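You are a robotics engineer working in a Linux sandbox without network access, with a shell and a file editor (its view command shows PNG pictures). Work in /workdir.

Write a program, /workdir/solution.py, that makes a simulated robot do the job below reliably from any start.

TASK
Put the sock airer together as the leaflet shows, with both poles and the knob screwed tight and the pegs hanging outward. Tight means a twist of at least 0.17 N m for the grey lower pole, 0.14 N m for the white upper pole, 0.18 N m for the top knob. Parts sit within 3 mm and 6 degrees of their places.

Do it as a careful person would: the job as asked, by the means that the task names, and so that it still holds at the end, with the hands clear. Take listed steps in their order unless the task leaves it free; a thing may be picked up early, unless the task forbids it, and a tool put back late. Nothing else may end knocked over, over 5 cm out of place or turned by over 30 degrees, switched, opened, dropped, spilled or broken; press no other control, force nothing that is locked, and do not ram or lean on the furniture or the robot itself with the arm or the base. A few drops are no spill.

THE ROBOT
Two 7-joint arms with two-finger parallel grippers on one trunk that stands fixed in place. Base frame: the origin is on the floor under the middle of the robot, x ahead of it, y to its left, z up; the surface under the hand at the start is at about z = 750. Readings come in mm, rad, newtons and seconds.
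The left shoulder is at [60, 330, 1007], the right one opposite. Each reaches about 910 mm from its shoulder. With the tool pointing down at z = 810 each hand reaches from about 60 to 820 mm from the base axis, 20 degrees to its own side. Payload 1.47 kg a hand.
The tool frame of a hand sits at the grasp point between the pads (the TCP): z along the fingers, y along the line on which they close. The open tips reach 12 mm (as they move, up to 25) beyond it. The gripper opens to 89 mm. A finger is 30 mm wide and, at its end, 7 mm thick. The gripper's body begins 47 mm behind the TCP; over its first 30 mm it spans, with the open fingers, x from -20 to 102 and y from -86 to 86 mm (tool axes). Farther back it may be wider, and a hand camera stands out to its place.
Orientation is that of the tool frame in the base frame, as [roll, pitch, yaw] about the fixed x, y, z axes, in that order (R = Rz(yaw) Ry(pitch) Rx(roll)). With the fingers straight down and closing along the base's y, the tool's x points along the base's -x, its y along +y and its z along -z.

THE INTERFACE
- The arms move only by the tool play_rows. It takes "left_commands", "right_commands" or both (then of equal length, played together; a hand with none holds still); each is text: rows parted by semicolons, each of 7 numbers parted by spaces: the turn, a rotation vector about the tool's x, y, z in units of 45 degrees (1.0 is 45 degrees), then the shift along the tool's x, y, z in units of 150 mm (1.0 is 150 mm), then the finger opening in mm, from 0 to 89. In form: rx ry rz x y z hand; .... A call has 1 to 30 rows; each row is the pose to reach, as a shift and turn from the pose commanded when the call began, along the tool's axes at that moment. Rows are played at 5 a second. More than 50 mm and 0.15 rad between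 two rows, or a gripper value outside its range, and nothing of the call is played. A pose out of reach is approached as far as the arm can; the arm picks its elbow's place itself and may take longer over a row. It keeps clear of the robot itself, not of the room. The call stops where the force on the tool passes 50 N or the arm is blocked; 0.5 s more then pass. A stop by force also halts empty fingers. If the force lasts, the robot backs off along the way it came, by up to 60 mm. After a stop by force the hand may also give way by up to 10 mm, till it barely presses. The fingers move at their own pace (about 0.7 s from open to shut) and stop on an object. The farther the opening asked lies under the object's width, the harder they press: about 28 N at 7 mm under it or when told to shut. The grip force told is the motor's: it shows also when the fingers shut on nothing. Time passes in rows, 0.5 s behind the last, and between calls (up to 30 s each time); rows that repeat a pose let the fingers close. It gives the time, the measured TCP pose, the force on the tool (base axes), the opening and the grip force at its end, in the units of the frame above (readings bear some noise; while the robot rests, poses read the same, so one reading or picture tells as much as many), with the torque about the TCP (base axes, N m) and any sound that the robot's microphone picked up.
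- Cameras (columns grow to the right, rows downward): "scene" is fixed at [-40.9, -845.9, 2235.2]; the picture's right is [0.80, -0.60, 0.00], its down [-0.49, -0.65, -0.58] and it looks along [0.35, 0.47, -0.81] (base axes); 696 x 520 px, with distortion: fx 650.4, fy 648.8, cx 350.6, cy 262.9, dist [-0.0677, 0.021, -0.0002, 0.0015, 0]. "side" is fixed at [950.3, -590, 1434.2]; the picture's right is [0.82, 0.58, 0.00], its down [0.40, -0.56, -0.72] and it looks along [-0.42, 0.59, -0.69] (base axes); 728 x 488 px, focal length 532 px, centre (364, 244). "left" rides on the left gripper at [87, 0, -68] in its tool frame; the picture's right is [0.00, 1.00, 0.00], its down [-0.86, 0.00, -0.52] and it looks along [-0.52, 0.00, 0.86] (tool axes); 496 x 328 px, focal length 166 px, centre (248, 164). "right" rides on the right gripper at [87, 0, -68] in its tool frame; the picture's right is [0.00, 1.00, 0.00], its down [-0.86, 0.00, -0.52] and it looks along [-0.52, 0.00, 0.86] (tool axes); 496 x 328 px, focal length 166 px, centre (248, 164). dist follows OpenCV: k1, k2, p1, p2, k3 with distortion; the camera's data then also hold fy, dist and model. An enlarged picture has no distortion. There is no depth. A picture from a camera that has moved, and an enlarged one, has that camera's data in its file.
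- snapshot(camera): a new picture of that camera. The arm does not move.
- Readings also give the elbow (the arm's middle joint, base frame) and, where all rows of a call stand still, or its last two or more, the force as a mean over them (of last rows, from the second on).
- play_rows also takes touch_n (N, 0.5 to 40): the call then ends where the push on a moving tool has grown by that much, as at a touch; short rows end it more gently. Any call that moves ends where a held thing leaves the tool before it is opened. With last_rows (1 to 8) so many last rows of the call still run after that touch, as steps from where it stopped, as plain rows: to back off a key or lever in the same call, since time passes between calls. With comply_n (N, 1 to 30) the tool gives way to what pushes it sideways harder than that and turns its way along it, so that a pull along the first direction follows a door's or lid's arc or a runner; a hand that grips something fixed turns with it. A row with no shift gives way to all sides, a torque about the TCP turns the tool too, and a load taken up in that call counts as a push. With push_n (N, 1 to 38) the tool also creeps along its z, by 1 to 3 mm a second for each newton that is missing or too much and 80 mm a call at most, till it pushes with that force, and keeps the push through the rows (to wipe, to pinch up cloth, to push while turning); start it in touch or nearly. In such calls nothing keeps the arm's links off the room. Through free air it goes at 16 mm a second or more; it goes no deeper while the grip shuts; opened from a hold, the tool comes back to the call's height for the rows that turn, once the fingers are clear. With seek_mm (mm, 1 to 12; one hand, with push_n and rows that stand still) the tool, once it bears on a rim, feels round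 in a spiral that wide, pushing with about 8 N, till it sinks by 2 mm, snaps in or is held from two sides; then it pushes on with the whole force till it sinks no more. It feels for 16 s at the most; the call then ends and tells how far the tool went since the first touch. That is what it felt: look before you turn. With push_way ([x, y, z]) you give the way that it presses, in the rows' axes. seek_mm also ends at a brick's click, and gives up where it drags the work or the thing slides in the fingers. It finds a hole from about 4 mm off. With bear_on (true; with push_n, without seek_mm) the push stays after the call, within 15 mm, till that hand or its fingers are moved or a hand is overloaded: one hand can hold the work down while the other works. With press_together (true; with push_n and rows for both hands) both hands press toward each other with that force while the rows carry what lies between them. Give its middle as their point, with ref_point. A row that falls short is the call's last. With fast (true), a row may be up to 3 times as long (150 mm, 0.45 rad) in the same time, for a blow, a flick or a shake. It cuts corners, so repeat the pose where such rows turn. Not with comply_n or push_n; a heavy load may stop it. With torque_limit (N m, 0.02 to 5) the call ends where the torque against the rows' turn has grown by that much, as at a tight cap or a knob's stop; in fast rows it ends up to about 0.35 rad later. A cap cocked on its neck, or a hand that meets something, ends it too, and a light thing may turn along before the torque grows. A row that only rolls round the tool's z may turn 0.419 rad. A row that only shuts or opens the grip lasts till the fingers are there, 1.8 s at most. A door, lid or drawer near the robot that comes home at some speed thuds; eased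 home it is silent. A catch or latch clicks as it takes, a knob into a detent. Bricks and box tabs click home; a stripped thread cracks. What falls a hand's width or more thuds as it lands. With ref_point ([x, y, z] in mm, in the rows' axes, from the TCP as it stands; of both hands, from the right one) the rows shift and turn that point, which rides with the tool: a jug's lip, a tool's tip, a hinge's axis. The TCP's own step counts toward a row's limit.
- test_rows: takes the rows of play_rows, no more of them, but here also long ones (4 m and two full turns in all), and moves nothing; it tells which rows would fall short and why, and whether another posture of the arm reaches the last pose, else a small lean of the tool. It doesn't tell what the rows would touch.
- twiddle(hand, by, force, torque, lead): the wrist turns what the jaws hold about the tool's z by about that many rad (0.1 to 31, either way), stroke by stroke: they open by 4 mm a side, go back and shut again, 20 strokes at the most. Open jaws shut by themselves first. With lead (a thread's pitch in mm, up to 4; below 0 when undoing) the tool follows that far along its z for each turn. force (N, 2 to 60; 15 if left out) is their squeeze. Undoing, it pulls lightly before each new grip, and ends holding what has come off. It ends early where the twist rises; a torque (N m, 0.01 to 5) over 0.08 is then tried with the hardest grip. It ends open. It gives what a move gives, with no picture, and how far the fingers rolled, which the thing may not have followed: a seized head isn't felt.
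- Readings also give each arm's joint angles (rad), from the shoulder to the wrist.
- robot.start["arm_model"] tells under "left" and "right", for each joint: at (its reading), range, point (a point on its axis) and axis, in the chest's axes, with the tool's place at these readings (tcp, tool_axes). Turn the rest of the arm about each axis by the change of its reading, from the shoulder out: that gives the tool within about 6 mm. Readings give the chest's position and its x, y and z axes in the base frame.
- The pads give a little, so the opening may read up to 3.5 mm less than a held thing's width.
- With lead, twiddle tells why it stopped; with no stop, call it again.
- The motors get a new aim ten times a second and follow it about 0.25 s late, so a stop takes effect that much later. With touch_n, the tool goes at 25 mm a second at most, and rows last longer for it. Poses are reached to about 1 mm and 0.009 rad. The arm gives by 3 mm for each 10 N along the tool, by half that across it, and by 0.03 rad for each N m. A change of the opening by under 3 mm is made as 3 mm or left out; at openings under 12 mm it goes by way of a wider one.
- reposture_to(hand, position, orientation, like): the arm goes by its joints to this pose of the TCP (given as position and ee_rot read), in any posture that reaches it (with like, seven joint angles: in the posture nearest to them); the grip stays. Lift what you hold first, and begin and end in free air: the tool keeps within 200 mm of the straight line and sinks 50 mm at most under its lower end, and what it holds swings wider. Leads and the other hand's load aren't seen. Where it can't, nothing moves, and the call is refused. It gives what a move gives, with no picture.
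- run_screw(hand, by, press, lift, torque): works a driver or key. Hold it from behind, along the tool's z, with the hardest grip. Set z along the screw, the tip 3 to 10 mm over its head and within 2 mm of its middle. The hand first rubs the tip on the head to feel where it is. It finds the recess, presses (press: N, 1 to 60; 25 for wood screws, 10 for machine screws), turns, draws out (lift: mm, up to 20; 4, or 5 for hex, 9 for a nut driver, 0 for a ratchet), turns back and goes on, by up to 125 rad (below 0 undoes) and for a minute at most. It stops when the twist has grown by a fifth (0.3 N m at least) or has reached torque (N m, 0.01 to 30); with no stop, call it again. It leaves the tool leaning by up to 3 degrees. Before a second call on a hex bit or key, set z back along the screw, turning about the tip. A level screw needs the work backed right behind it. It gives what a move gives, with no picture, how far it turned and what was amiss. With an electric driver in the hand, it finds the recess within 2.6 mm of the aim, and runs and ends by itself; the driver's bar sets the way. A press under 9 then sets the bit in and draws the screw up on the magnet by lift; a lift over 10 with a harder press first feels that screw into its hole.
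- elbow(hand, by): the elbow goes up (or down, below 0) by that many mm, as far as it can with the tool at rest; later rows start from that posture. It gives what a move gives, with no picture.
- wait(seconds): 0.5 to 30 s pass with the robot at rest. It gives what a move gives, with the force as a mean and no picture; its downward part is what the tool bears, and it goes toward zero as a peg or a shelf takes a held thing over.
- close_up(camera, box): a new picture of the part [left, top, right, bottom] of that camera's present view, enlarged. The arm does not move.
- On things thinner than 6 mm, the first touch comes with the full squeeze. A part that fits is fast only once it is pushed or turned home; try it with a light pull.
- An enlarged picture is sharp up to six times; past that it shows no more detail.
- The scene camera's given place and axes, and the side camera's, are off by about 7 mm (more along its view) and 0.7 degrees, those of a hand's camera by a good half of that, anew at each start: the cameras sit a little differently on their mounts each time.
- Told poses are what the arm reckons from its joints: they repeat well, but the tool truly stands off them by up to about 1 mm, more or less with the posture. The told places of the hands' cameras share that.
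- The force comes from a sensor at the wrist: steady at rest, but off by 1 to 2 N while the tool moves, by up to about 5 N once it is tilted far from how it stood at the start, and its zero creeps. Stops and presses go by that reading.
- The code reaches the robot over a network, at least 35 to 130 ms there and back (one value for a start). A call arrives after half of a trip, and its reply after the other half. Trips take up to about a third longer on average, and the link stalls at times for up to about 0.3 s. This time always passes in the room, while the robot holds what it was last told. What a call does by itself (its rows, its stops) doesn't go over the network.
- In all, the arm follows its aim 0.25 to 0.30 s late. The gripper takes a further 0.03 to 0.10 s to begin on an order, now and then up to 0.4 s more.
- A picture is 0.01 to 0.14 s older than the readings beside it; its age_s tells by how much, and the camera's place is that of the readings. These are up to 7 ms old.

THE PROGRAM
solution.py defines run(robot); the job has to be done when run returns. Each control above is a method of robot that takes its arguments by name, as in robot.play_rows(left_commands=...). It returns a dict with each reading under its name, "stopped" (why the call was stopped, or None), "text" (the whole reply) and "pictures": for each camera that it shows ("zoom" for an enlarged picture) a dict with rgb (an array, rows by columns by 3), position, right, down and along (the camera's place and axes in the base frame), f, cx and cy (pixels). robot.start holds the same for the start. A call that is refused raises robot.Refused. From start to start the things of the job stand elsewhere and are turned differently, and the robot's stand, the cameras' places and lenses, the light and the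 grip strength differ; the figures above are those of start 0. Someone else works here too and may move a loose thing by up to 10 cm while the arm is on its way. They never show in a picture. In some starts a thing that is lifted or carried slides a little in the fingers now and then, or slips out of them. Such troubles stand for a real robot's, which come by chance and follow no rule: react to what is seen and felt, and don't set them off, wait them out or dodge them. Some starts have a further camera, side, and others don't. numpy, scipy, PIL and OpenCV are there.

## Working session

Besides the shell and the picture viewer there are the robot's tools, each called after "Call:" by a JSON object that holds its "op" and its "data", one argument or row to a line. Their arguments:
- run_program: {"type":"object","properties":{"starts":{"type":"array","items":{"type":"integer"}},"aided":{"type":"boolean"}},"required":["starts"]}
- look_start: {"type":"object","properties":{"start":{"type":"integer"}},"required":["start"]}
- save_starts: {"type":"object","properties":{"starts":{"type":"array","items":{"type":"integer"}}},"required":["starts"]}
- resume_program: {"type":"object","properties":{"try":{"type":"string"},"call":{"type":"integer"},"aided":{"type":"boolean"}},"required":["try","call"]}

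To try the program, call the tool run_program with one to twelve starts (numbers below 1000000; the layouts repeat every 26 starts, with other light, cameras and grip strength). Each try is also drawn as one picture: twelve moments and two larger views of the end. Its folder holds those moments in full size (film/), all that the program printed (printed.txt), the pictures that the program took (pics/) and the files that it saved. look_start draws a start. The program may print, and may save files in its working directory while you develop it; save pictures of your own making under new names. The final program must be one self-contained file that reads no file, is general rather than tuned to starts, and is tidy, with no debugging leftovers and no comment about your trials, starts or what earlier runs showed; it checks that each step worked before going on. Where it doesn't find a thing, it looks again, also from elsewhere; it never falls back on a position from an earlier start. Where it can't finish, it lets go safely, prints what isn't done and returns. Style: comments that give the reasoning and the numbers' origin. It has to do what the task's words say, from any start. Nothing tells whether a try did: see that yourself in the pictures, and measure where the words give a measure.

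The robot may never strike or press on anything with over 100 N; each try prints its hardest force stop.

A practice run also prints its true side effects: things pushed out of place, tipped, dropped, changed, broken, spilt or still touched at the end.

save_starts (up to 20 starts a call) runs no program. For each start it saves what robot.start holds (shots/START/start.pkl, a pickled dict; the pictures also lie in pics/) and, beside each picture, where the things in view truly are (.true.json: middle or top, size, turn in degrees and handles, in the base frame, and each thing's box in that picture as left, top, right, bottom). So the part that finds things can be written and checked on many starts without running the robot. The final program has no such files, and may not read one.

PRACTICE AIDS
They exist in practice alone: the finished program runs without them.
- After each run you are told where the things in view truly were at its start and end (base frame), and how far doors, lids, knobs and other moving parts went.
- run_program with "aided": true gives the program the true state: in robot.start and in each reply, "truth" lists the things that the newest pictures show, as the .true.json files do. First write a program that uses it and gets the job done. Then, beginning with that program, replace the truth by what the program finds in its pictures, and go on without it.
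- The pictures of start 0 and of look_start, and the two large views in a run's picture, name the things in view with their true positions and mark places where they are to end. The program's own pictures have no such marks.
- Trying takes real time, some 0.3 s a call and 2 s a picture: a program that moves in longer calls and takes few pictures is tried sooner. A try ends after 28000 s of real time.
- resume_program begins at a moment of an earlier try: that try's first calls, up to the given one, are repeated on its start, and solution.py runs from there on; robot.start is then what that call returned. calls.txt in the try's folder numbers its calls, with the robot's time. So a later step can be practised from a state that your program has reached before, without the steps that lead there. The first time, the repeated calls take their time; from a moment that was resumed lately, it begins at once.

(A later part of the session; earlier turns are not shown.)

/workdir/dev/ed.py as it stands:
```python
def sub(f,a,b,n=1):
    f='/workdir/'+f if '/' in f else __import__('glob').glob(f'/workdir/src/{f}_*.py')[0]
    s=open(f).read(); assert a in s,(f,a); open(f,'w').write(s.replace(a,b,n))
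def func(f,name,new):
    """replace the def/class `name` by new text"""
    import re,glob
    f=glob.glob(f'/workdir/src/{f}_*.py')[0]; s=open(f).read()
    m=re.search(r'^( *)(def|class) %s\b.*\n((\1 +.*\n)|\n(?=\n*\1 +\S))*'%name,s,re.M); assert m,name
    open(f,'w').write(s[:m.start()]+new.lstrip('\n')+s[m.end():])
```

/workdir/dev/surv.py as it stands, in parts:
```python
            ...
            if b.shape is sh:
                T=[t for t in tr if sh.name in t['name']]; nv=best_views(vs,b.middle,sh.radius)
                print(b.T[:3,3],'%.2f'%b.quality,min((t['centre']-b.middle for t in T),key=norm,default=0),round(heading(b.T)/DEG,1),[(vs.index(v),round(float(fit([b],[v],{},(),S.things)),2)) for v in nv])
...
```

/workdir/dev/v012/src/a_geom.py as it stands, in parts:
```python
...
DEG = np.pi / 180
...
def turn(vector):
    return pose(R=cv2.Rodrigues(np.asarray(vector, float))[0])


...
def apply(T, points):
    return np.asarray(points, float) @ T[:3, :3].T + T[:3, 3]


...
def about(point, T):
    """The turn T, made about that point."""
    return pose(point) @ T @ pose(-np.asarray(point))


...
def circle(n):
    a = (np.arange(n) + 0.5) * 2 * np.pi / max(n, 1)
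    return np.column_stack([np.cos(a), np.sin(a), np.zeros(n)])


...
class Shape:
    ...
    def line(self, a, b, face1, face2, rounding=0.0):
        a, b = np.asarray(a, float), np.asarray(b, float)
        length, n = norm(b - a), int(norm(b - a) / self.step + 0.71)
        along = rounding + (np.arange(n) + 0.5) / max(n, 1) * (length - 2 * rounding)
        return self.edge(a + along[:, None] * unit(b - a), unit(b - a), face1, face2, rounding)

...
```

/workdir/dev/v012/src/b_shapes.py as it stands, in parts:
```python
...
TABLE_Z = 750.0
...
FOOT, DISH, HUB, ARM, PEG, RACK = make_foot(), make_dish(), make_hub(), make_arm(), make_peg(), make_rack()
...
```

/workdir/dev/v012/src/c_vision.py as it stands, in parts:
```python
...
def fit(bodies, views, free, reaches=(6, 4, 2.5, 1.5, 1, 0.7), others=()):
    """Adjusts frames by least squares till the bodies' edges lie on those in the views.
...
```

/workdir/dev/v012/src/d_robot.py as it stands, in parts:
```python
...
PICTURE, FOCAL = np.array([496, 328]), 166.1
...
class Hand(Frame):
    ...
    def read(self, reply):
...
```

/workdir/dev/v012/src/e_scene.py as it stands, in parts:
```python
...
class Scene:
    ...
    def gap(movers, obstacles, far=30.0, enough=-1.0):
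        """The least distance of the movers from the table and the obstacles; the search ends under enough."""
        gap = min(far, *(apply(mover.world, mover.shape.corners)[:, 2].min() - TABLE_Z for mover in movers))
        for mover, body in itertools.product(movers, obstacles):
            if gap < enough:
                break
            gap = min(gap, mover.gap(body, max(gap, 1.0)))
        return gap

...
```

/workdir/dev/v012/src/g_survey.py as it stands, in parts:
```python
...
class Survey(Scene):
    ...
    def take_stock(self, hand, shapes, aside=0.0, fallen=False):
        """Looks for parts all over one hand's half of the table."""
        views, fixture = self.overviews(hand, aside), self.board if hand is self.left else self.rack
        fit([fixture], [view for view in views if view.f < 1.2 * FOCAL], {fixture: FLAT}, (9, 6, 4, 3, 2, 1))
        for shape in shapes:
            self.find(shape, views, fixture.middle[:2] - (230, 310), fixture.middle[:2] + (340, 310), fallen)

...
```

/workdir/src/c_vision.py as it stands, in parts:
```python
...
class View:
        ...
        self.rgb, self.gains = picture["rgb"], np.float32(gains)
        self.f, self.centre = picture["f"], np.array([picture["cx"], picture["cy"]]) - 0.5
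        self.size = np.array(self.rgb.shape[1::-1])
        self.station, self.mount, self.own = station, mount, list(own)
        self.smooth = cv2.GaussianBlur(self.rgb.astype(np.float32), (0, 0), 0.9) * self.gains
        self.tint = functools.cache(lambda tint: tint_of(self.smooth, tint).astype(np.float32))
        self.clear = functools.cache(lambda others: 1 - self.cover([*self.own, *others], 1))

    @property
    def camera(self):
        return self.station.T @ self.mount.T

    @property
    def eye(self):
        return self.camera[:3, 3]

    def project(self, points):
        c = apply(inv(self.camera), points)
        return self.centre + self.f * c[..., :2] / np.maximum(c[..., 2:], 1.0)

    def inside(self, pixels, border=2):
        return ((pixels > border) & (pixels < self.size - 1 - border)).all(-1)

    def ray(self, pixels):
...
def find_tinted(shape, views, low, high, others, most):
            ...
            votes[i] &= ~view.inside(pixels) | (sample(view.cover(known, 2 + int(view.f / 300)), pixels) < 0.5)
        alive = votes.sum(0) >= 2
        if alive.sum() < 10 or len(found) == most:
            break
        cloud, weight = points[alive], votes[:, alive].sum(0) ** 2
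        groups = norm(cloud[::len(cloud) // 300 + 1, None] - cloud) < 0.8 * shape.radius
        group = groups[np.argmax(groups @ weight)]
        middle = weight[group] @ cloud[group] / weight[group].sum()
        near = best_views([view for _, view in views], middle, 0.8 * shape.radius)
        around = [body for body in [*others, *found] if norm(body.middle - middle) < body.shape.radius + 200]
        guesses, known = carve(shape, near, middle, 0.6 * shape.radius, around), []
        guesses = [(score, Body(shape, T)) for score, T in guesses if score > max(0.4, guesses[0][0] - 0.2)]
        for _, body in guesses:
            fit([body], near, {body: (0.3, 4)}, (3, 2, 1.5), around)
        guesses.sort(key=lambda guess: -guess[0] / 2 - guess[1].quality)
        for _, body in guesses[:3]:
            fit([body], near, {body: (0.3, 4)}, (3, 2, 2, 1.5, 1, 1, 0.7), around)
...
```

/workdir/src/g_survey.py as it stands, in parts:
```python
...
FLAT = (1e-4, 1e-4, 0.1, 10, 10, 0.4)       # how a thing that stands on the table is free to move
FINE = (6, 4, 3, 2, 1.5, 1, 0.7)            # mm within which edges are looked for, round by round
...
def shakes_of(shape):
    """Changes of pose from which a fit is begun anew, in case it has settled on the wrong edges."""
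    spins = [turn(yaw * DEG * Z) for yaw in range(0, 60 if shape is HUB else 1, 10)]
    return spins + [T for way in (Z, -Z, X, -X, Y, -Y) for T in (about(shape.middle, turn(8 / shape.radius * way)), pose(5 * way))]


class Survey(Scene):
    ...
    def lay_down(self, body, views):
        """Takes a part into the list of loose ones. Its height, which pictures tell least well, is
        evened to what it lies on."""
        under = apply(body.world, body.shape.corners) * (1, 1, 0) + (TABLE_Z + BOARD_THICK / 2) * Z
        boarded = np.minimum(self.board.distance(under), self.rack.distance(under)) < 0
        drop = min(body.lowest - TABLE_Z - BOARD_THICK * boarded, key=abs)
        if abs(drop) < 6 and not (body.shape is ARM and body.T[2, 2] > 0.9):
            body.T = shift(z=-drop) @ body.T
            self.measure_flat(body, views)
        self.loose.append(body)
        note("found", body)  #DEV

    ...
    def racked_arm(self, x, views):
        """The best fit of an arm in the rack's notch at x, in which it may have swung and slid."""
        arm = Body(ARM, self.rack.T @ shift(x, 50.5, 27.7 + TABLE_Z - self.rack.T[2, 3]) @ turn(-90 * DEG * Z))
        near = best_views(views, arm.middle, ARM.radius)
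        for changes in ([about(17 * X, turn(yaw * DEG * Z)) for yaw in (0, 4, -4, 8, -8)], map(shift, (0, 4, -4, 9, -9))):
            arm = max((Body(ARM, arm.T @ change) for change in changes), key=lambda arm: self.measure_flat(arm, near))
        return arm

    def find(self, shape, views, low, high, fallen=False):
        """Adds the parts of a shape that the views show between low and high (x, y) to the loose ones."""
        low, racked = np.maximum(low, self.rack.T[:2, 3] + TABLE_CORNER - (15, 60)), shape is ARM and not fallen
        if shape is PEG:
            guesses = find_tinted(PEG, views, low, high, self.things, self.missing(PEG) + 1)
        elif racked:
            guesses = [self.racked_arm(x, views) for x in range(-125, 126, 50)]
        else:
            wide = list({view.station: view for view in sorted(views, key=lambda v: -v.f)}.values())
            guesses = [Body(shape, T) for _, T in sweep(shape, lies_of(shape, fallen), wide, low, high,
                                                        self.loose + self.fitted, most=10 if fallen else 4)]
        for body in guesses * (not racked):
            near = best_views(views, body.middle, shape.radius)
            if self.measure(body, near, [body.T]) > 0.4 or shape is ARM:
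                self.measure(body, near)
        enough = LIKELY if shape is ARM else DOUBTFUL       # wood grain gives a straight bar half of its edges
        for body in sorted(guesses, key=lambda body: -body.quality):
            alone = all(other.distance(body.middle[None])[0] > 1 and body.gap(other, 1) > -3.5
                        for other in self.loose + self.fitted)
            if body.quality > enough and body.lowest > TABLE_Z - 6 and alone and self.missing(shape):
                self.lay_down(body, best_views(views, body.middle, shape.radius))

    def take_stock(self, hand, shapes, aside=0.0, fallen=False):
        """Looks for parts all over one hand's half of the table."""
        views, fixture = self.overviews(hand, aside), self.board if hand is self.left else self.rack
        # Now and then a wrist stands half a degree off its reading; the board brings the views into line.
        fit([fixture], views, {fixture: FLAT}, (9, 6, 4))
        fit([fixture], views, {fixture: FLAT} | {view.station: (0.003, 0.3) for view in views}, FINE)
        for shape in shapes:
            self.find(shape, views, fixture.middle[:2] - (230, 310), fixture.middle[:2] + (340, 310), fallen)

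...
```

```bash
cd /workdir && cat > /tmp/e1.py <<'EOF'
exec(open('/workdir/dev/ed.py').read())
sub('g','''        # Now and then a wrist stands half a degree off its reading; the board brings the views into line.
        fit([fixture], views, {fixture: FLAT}, (9, 6, 4))
        fit([fixture], views, {fixture: FLAT} | {view.station: (0.003, 0.3) for view in views}, FINE)
''','''        fit([fixture], [view for view in views if view.f < 1.2 * FOCAL], {fixture: FLAT}, (9, 6, 4, 3, 2, 1))
''')
sub('a','''    @property
    def lowest(self):
        return apply(self.world, self.shape.corners)[:, 2].min()
''','''    @property
    def corners(self):
        return apply(self.world, self.shape.corners)

    @property
    def lowest(self):
        return self.corners[:, 2].min()
''')
sub('e','apply(mover.world, mover.shape.corners)[:, 2].min() - TABLE_Z','mover.lowest - TABLE_Z')
sub('g','apply(body.world, body.shape.corners) * (1, 1, 0)','body.corners * (1, 1, 0)')
func('c','best_views','''
def best_views(views, points):
    """Of each station's views, the sharpest that shows most of the points."""
    best = {}
    for view in sorted(views, key=lambda v: (min(0.8, v.inside(v.project(points)).mean()), v.f)):
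        if view.inside(view.project(points.mean(0))):
            best[view.station] = view
    return list(best.values())
''')
sub('c','best_views([view for _, view in views], middle, 0.8 * shape.radius)','best_views([view for _, view in views], middle + 0.8 * shape.radius * circle(4))')
sub('g','best_views(views, arm.middle, ARM.radius)','best_views(views, arm.corners)')
sub('g','best_views(views, body.middle, shape.radius)','best_views(views, body.corners)',2)
sub('g','''    spins = [turn(yaw * DEG * Z) for yaw in range(0, 60 if shape is HUB else 1, 10)]
''','''    yaws = {HUB: range(0, 60, 10), PEG: (0, 30, -30, 60, -60)}.get(shape, [0])
    spins = [about(shape.middle, turn(yaw * DEG * Z)) for yaw in yaws]
''')
sub('dev/surv.py','best_views(vs,b.middle,sh.radius)','best_views(vs,b.corners)')
EOF
python /tmp/e1.py; (python dev/surv.py 012 26 27 28 29 30 31 > /tmp/a1 2>&1 & python dev/surv.py 012 32 33 34 35 36 37 > /tmp/a2 2>&1; wait; cat /tmp/a1 /tmp/a2 | cut -c1-220 | sed -E 's/ 0.0\// /g')
```

```text
26 28s dish 0.86 1.2/-0.3 | hub 0.94 0.8/-0.2 | lock 0.86 0.8/0.3 | knob 0.92 -0.0 | grey 0.92 8.0 | whit 0.92 -0.0 | arm6 0.75 1.2/-0.1 | peg6 0.80 1.4/-0.9
27 39s dish 0.83 0.9/-0.3 | hub 0.94 0.8/-0.1 | lock 0.84 0.7/-1.5 | knob 0.89 0.0 | grey 0.94 -0.0 | whit 0.90 -0.0 | arm6 0.85 0.8/-0.2 | peg6 0.81 1.3/-1.0
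28 25s dish 0.85 0.4/-0.2 | hub 0.96 0.7/-0.1 | lock 0.82 0.9/-0.5 | knob 0.85 0.0 | grey 0.90 0.0 | whit 0.94 -0.0 | arm6 0.84 0.6/-0.1 | peg6 0.81 0.7/3.0
29 31s dish 0.89 0.6/-0.2 | hub 0.96 0.6/-0.1 | lock 0.95 0.7/-0.9 | knob 0.84 0.0 | grey 0.91 0.0 | whit 0.93 -0.0 | arm6 0.79 0.7/-0.1 | peg6 0.75 1.0/-0.5
30 26s dish 0.87 0.8/-0.1 | hub 0.95 0.6/-0.1 | lock 0.92 0.8/-0.3 | knob 0.90 -0.0 | grey 0.94 8.0 | whit 0.91 -0.0 | arm6 0.77 1.3/-0.2 | peg6 0.81 1.7/-0.7
31 26s dish 0.87 0.3/0.2 | hub 0.93 0.1/-0.2 | lock 0.84 0.2/-0.1 | knob 0.92 0.0 | grey 0.95 8.0 | whit 0.93 -0.1 | arm6 0.81 1.5/-0.2 | peg6 0.73 1.3/-0.8
32 35s dish 0.86 0.7/-0.4 | hub 0.95 0.8/-0.1 | lock 0.94 0.6/-0.4 | knob 0.88 -0.0 | grey 0.91 8.0 | whit 0.92 -0.0 | arm5 0.77 7.8/-0.2 | peg6 0.59 1.5/-0.7
33 33s dish 0.85 1.6/-0.3 | hub 0.96 1.4/0.4 | lock 0.85 1.5/-1.3 | knob 0.78 0.0 | grey 0.93 0.0 | whit 0.89 -0.0 | arm6 0.81 1.3/-0.1 | peg6 0.66 2.9/-0.6
34 21s dish 0.83 1.3/-0.2 | hub 0.97 0.6/-0.1 | lock 0.85 0.4/-0.3 | knob 0.89 0.0 | grey 0.95 8.0 | whit 0.84 -0.0 | arm6 0.88 1.1/-0.1 | peg6 0.85 3.2/1.4
35 27s dish 0.86 1.0/-0.3 | hub 0.81 1.2/-0.3 | lock 0.61 0.7/-0.3 | knob 0.86 0.0 | grey 0.91 8.0 | whit 0.92 -0.0 | arm6 0.76 1.5/-0.2 | peg6 0.65 2.3/-5.0
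36 35s dish 0.83 0.3/-0.2 | hub 0.92 0.8/-0.1 | lock 0.77 0.7/-0.1 | knob 0.57 -0.0 | grey 0.94 8.0 | whit 0.91 -0.0 | arm6 0.82 0.9/-0.2 | peg6 0.71 1.1/-0.8
37 27s dish 0.84 0.8/-0.3 | hub 0.86 0.4/-0.2 | lock 0.83 0.9/-1.5 | knob 0.89 0.0 | grey 0.91 8.0 | whit 0.90 -0.0 | arm6 0.82 0.7/-0.1 | peg6 0.77 1.2/-0.5
```

```bash
cd /workdir && for s in 32 35 37 26 34; do echo "== $s"; ./ev 012_start$s | grep "TROUBLE\|DRAG" | sed -E 's/^\[([0-9]+) [0-9]+ [0-9]+ (p[0-9]+)\]/\1 \2/' | cut -c1-150; done; ./tr 012_start35 686 3 2; ./tr 012_start35 752 3 2; ./tr 012_start37 760 6 2;  ./tr 012_start32 832 3 2
```

```text
== 32
290 p80 TROUBLE the arm is not where it was
832 p190 TROUBLE the peg is not where it was
888 p203 DRAG right <peg [791.2 -374.8 764.1] tilt83.2 yaw-11.0 q0.80> [20. -0.05 0.] T([801.77 -358.78 787.62] [117.7 117.7 16.9]) 3.00
896 p203 TROUBLE there is no getting at the peg
913 p207 TROUBLE the fingers shut to 0.0 mm at the peg
== 35
686 p163 TROUBLE the fingers shut to 0.0 mm at the peg
752 p174 TROUBLE the fingers met something at the peg
868 p198 TROUBLE the peg is not where it was
899 p205 TROUBLE the peg cannot be fitted as it is held
== 37
760 p169 TROUBLE the peg cannot be fitted as it is held
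== 26
523 p124 TROUBLE the knob is not where it was
844 p187 DRAG right <peg [612.3 -263.6 765.8] tilt84.3 yaw132.6 q0.88> [0.03 20. 0.] T([593.42 -248.86 795.18] [127.3 127.3 0.]) 2.00
852 p187 TROUBLE there is no getting at the peg
== 34
827 p191 DRAG right <peg [557.5 -239.9 802.3] tilt10.6 yaw30.5 q0.87> [18.35 29.8 -0.] T([571.19 -224.01 814.15] [127.3 127.3 0.]) 23.25
834 p191 TROUBLE there is no getting at the peg
673 p162 === SAVED peg4
673 p162 PICK right <peg [742.9 -384.9 771.8] tilt84.8 yaw-17.1 q0.61> w 13 cost 0.78 True T([723.55 -389.06 790.26] [103.8 103. 55.1]) 21 | true [-0.7 -0.9 -5.4] -13.00 
681 p163 hover 0.76 [1.28 -0.84 -0.09] -0.66
686 p163 TROUBLE the fingers shut to 0.0 mm at the peg
686 p163 PICK right <peg [646.5 -486.5 765.7] tilt84.0 yaw-156.1 q0.78> w 9.90 cost 0.46 False T([643.61 -519.63 785.49] [-149.6 97.6 10.1]) 24 | true [-0.1 -1.7 -0.9] -1
691 p164 hover 0.81 [0.25 -1.58 0.02] 0.04
739 p173 === SAVED peg3
739 p173 PICK right <peg [759.3 -411.9 757.5] tilt85.0 yaw-38.0 q0.79> w 9.90 cost 0.92 True T([784.34 -407.23 780.01] [-153.5 -75. -23.8]) 34 | true [-0.6 -1.6 -0.6] -37
748 p174 hover 0.92 [-0.6 -0.65 -0.] 0.64
752 p174 TROUBLE the fingers met something at the peg
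752 p174 PICK right <peg [683.8 -480.9 765.4] tilt85.2 yaw-90.3 q0.71> w 9.90 cost 0.46 False T([712.41 -497.88 785.12] [179.4 -0.6 -7.5]) 24 | true [-0.4 -1.3 -0.5] -90.
757 p175 hover 0.82 [-0.8 -0.48 0.09] 0.24
734 p167 === SAVED peg2
734 p167 PICK right <peg [752. -301.9 758.2] tilt77.8 yaw-155.6 q0.85> w 9.90 cost 0.92 True T([748.6 -327.74 785.91] [142.7 -87.4 3.9]) 18 | true [0.7 0.6 -0.4] -155.00 
743 p168 hover 0.91 [0.84 0.3 0.27] 0.14
749 p169 held 0.63 1 T([4.72 27.21 -11.09] [-68.6 13.1 5.3])
749 p169 SET DOWN right peg T([474.8 174.34 801.99] [127.3 -127.3 0.])
751 p169 refused [474.78 174.32 1026.98] [0.09 1.09 -0.04 0.76 -0.17 1.39 1.2] [0.88 0.74 0. 0.81 0. 1.6 2.45] it found no way there; nothing moved
760 p169 TROUBLE the peg cannot be fitted as it is held
760 p169 PICK right <peg [562.4 -433.1 758.1] tilt79.4 yaw127.0 q0.89> w 9.90 cost 0.93 False T([530.67 -443.15 782.12] [-154.3 -49.5 -7.9]) 18 | true [0.6 -0.4 0.1] 126.
766 p170 hover 0.86 [0.49 0.53 0.02] -0.45
823 p189 === SAVED peg2
823 p189 PICK right <peg [789.6 -375.4 770.5] tilt83.0 yaw-16.1 q0.56> w 59.20 cost 2.43 False T([814.07 -367.13 779.94] [170.6 -15.9 14.9]) 83 | true [3. 1.8 -4.8] -11.0
832 p190 hover 0.45 [2.57 0.33 0.07] -2.39
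832 p190 TROUBLE the peg is not where it was
832 p190 PICK right <peg [658. -468.1 760.3] tilt66.9 yaw-15.9 q0.55> w 9.90 cost 0.68 True T([696.28 -476.65 786.96] [-177.1 17.4 0.6]) 34 | true [2.4 -0.1 -4.8] -10.00 
837 p191 hover 0.72 [4.14 -0.85 0.02] 0.75
```

```bash
cd /workdir && ./rng 012_start35 748 752 all; ./rng 012_start37 743 749 all; ./rng 012_start32 897 913 | grep -v LOST; ./rng 012_start35 868 899 | grep -v LOST; ./sv 012_start35 173 ; cp pics/a.png pics/b.png; ./sv 012_start37 167 168:168; python - <<'EOF'
import cv2,numpy as np
a,b=cv2.imread('/workdir/pics/a.png'),cv2.imread('/workdir/pics/b.png'); h=min(a.shape[0],b.shape[0]); cv2.imwrite('/workdir/pics/a.png',np.hstack([b[:h],a[:h]]))
EOF
```

```text
748 p174 hover 0.92 [-0.6 -0.65 -0.] 0.64
749 p174 . r play {'touch_n': 6.0} [776.2 -417.8 817.8] e [-0.1 -0.4 -0.3] F [0.8 -0.9 -0.1] M [0.16 0.08 0.09] w 34.60 0.10
750 p174 . r play {'touch_n': 6.0} [781.4 -411.4 795.1] e [0. 0. 0.] F [0.7 -0.5 -0.3] M [0.14 0.06 0.07] w 34.60 0.10 stopped in row 9 (right hand): TOUCH
751 p174 . r play [781.3 -411.4 795.1] e [-0.1 0. 0.] F [0.4 -1. -0.4] M [0.19 0.02 0.08] w 34.60 0.10
752 p174 . r play [776.1 -417.4 818.] e [-0.2 -0. -0.1] F [0.6 -0.5 0.] M [0.1 0.05 0.06] w 34.60 0.00
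752 p174 LOST <peg [758.8 -412.8 757.5] tilt85.1 yaw-37.3 q0.92>
752 p174 TROUBLE the fingers met something at the peg
752 p174 PICK right <peg [683.8 -480.9 765.4] tilt85.2 yaw-90.3 q0.71> w 9.90 cost 0.46 False T([712.41 -497.88 785.12] [179.4 -0.6 -7.5]) 24 | true [-0.4 -1.3 -0.5] -90.00 86
743 p168 hover 0.91 [0.84 0.3 0.27] 0.14
744 p168 . r play {'touch_n': 6.0} [752.6 -319.4 825.1] e [0.1 -0.4 -0.1] F [-0.2 0.9 -0.3] M [-0.08 0. 0.] w 18.50 0.20
745 p168 . r play {'touch_n': 6.0} [749.7 -327.8 786.1] e [0.3 -0.4 -0.1] F [0.4 0.8 -0.5] M [-0.08 0.09 -0.03] w 18.50 0.00
746 p168 . r play [749.6 -327.8 785.8] e [0.2 -0.4 -0.4] F [0.2 1. -0.3] M [-0.12 0.07 -0.02] w 10.00 28.20
747 p168 . r play {'touch_n': 12} [749.5 -327.8 801.3] e [0.1 -0.4 0.1] F [-0.1 1. -0.4] M [-0.1 0.02 -0.01] w 10.00 28.00
748 p168 . r play [749.5 -327.9 831.1] e [0.1 -0.5 -0.1] F [0.1 1.2 -0.6] M [-0.13 0.05 0.] w 10.00 27.40
749 p169 held 0.63 1 T([4.72 27.21 -11.09] [-68.6 13.1 5.3])
749 p169 SET DOWN right peg T([474.8 174.34 801.99] [127.3 -127.3 0.])
902 p206 found <peg [792.9 -376.1 762.7] tilt85.1 yaw-9.4 q0.85> | true [0.1 1.8 0.2] -9.00 86
902 p206 PICK right <peg [792.9 -376.1 762.7] tilt85.1 yaw-9.4 q0.85> w 59.20 cost 3.17 False T([807.8 -364.94 779.38] [173.7 -11.8 12.4]) 83 | true [0.1 1.8 0.2] -9.00 86
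908 p207 hover 0.87 [-0.5 -0.33 0.3] 0.41
913 p207 TROUBLE the fingers shut to 0.0 mm at the peg
868 p198 hover 0.42 [0.3 1.08 -0.02] -0.28
868 p198 TROUBLE the peg is not where it was
875 p201 found <peg [747.5 -384.6 757.1] tilt84.2 yaw-6.8 q0.90> | true [0.4 -0.1 -0.6] -8.00 86
875 p201 PICK right <peg [747.5 -384.6 757.1] tilt84.2 yaw-6.8 q0.90> w 9.90 cost 0.79 False T([764.88 -365.14 780.38] [129.2 114.2 -1.6]) 34 | true [0.4 -0.1 -0.6] -8.00 86
879 p202 hover 0.72 [0.16 -0.19 0.03] 0.05
890 p205 held 0.86 3 T([-0.69 -0.1 -1.43] [3.2 0.1 -1.5])
890 p205 SET DOWN right peg T([535.64 56.83 795.72] [166.3 68.9 0.])
899 p205 TROUBLE the peg cannot be fitted as it is held
```

View /workdir/pics/a.png

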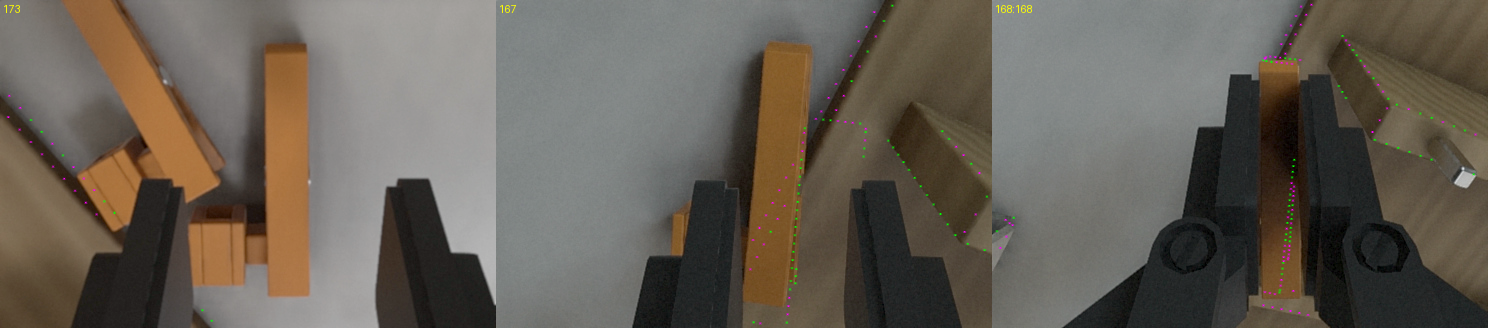

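```bash
cd /workdir && ./rng 012_start32 890 896 all | cut -c1-170; ./rng 012_start32 913 935 | grep "found\|PICK"; ./rng 012_start26 844 865 all | grep "DRAG\|push_n\|found\|touch_n': 3" | cut -c1-170;  ./rng 012_start34 827 850 all | grep "DRAG\|push_n\|found\|touch_n': 3" | cut -c1-170; ./rng 012_start30 899 920 all | grep "DRAG\|push_n\|found\|touch_n': 3" | cut -c1-170; ./sv 012_start32 200 201 203 204
```

```text
890 p203 . r repo [765.5 -436.4 873.7] e [0.9 -0.1 0.1] F [0.4 -0.4 1.2] M [-0.02 0.09 0.04] w 0.00 22.30
891 p203 . r repo [789. -358.3 884.1] e [0.5 -0.2 0.5] F [0.5 -0.5 0.8] M [0.09 0.1 0.02] w 0.00 22.30
892 p203 . r repo [788.5 -357.9 834.5] e [0. 0.2 0.9] F [0.3 -0.6 0.8] M [0.08 0.09 0.03] w 0.00 21.70
893 p203 . r play {'touch_n': 6.0} [797.6 -359. 801.] e [-0. -0.4 0.] F [0.4 -0.9 0.8] M [0.13 0.09 0.05] w 0.00 21.70
894 p203 . r play {'touch_n': 3} [801.9 -358.7 790.4] e [0. 0. 0.] F [0.1 -0.6 0.9] M [0.08 0.07 0.03] w 0.00 21.70 stopped in row 17 (right hand): TOUCH
895 p203 . r play {'push_n': 4} [822.2 -359.3 785.4] e [0. 0. 0.] F [0.2 -1.1 0.4] M [0.14 0.04 0.05] w 0.00 21.10
896 p203 . r play [809.1 -358.1 828.8] e [0.2 0.6 0.4] F [1.3 -0.8 0.2] M [0.11 0.19 0.04] w 0.00 21.90
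896 p203 LOST <peg [791.2 -374.8 764.1] tilt83.2 yaw-11.0 q0.80>
896 p203 TROUBLE there is no getting at the peg
919 p210 found <peg [799.4 -360.7 757.6] tilt84.9 yaw-1.4 q0.92> | true [0.6 1.2 -0.6] -1.00 86
919 p210 PICK right <peg [799.4 -360.7 757.6] tilt84.9 yaw-1.4 q0.92> w 9.90 cost 0.79 False T([812.18 -324.08 780.13] [119.6 117.7 6.9]) 18 | true [0.6 1.2 -0.6] -1.00 86
933 p212 refused [693.32 -184.7 996.66] [0.02 1.03 0.03 0.8 -0.13 1.11 -1.47] [0.09 0.38 0.02 1.58 0.52 0.93 -0.39] it found no way there; nothing moved
844 p187 DRAG right <peg [612.3 -263.6 765.8] tilt84.3 yaw132.6 q0.88> [0.03 20. 0.] T([593.42 -248.86 795.18] [127.3 127.3 0.]) 2.00
850 p187 . r play {'touch_n': 3} [593.7 -249.1 796.6] e [0. 0. 0.] F [-0.1 -0.2 0.1] M [0.03 0.03 0.01] w 0.00 22.20 stopped in row 17 (right hand): TOUCH
851 p187 . r play {'push_n': 4} [593.5 -230.1 795.8] e [0. 0. 0.] F [-0.9 -2.7 4.2] M [-0.05 0.05 -0.01] w 0.00 22.40
860 p190 found <peg [617.3 -253.9 765.4] tilt84.5 yaw131.2 q0.73> | true [-1.4 0.7 -0.6] 131.00 86
827 p191 DRAG right <peg [557.5 -239.9 802.3] tilt10.6 yaw30.5 q0.87> [18.35 29.8 -0.] T([571.19 -224.01 814.15] [127.3 127.3 0.]) 23.25
833 p191 . r play {'touch_n': 3} [571. -224.2 810.2] e [-0.2 -0.2 0.] F [0.2 1.2 0.9] M [-0.22 0. 0.03] w 0.00 22.90
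841 p194 found <peg [532.1 -207.8 765.5] tilt84.9 yaw29.5 q0.80> | true [-0.6 -0.8 -0.6] 30.00 86
899 p198 DRAG right <peg [631.3 -375.1 765.7] tilt86.6 yaw113.5 q0.87> [17.47 30.33 -0.] T([615.39 -354.5 794.68] [127.3 127.3 0.]) 3.25
905 p198 . r play {'touch_n': 3} [615.5 -354.9 796.] e [0. 0. 0.] F [-1. 0. 0.7] M [0.02 -0.09 0.01] w 0.00 21.20 stopped in row 15 (right hand): TOUCH
906 p198 . r play {'push_n': 4} [633.1 -324. 790.] e [0. 0. 0.] F [-1.2 -0.5 -0.4] M [0.1 -0.19 0.01] w 0.00 21.50
914 p201 found <peg [643.8 -367.5 764.7] tilt85.8 yaw110.4 q0.82> | true [-0.2 -0.6 -0.1] 110.00 86
```

View /workdir/pics/a.png

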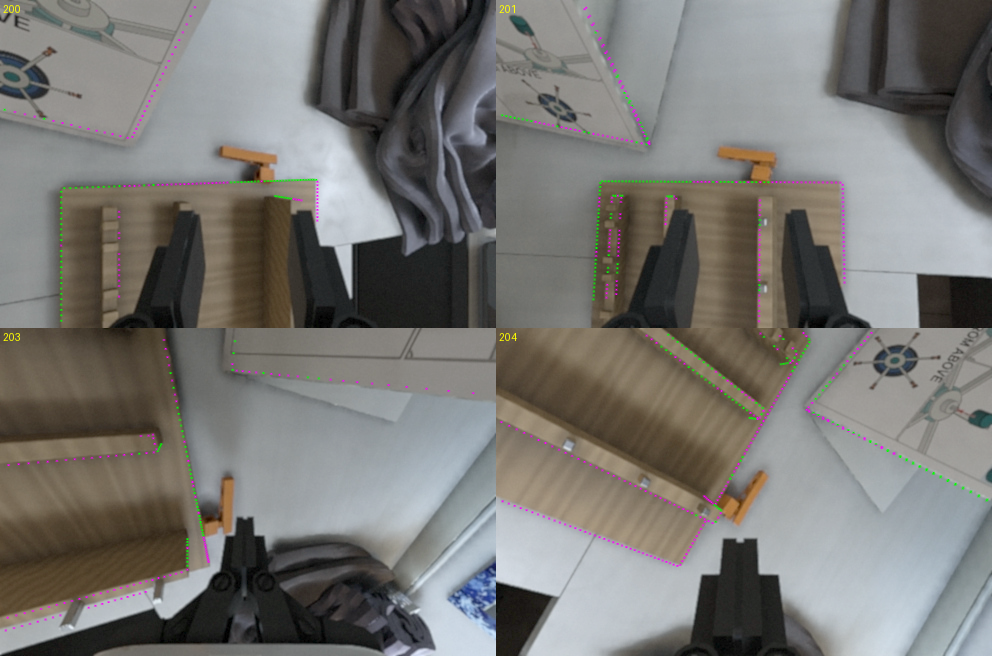

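```bash
cd /workdir && ./ev 012_start34 | grep "found <peg\|no grasp\|PICK.*peg" | cut -c1-175; ./ev 012_start34 | grep "airer True" | tail -1 | cut -c1-80; ./sv 012_start34 32:45 35:45 38:45 31:45 34:45 37:45
```

```text
[88 99 32 p38] found <peg [741.5 -159. 765.9] tilt85.6 yaw-35.0 q0.88> | true [0.4 1.2 0.2] -35.00 86
[88 99 32 p38] found <peg [769.3 -232.1 756.] tilt65.8 yaw-4.0 q0.88> | true [0.9 1.2 -0.2] -5.00 66
[88 99 32 p38] found <peg [557.5 -239.9 802.3] tilt10.6 yaw30.5 q0.87> | true [0.9 -0. 1.5] 31.00 11
[88 99 32 p38] found <peg [396.7 -243.6 761.3] tilt98.1 yaw-94.8 q0.85> | true [0.4 0.3 0.2] -95.00 99
[88 99 32 p38] found <peg [439.4 -357.8 756.9] tilt64.7 yaw98.7 q0.85> | true [1.2 1.2 -0.8] 101.00 66
[88 99 32 p38] found <peg [668.8 -353.8 756.] tilt66.4 yaw133.7 q0.81> | true [0.8 0.9 -0.4] 135.00 66
[575 1182 118 p141] no grasp <peg [557.5 -239.9 802.3] tilt10.6 yaw30.5 q0.87> 370 0
[575 1182 122 p141] PICK right <peg [396.7 -243.6 761.3] tilt98.1 yaw-94.8 q0.85> w 28.40 cost 0.93 False T([382.09 -250.6 784.62] [-176.7 7.1 22.3]) 52 | true [0.4 0.3 0.2] -
[648 1289 130 p154] no grasp <peg [557.5 -239.9 802.3] tilt10.6 yaw30.5 q0.87> 370 0
[648 1289 135 p154] PICK right <peg [741.5 -159. 765.9] tilt85.6 yaw-35.0 q0.88> w 9.90 cost 0.92 True T([768.89 -154.78 783.11] [-145.5 -67. -12.6]) 24 | true [0.4 1.2 0.2] -
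[699 1361 139 p164] no grasp <peg [557.5 -239.9 802.3] tilt10.6 yaw30.5 q0.87> 370 0
[699 1361 140 p164] PICK right <peg [439.4 -357.8 756.9] tilt64.7 yaw98.7 q0.85> w 9.90 cost 0.73 True T([433.91 -326.99 783.45] [-128.3 106.4 23.2]) 34 | true [1.2 1.2 -0.8] 
[732 1404 143 p171] no grasp <peg [557.5 -239.9 802.3] tilt10.6 yaw30.5 q0.87> 370 0
[732 1404 144 p171] PICK right <peg [769.3 -232.1 756.] tilt65.8 yaw-4.0 q0.88> w 9.90 cost 0.73 True T([800. -234.45 783.19] [175.7 -7.1 32.2]) 34 | true [0.9 1.2 -0.2] -5.00
[778 1466 148 p181] no grasp <peg [557.5 -239.9 802.3] tilt10.6 yaw30.5 q0.87> 370 0
[778 1466 149 p181] PICK right <peg [668.8 -353.8 756.] tilt66.4 yaw133.7 q0.81> w 9.90 cost 1.08 True T([640.6 -324.8 784.32] [165.3 -69.2 1.3]) 34 | true [0.8 0.9 -0.4] 135.
[827 1541 153 p191] no grasp <peg [557.5 -239.9 802.3] tilt10.6 yaw30.5 q0.87> 370 0
[841 1562 156 p194] found <peg [532.1 -207.8 765.5] tilt84.9 yaw29.5 q0.80> | true [-0.6 -0.8 -0.6] 30.00 86
[841 1562 156 p194] PICK right <peg [532.1 -207.8 765.5] tilt84.9 yaw29.5 q0.80> w 28.40 cost 0.42 False T([532.04 -192.6 785.2] [-152.6 89. 6.1]) 52 | true [-0.6 -0.8 -0.6] 3
[920 1694 164 p210] airer True T([471.64 30.1 750.49] [0. 0. -26.6]) 1 [0.18, 0.
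```

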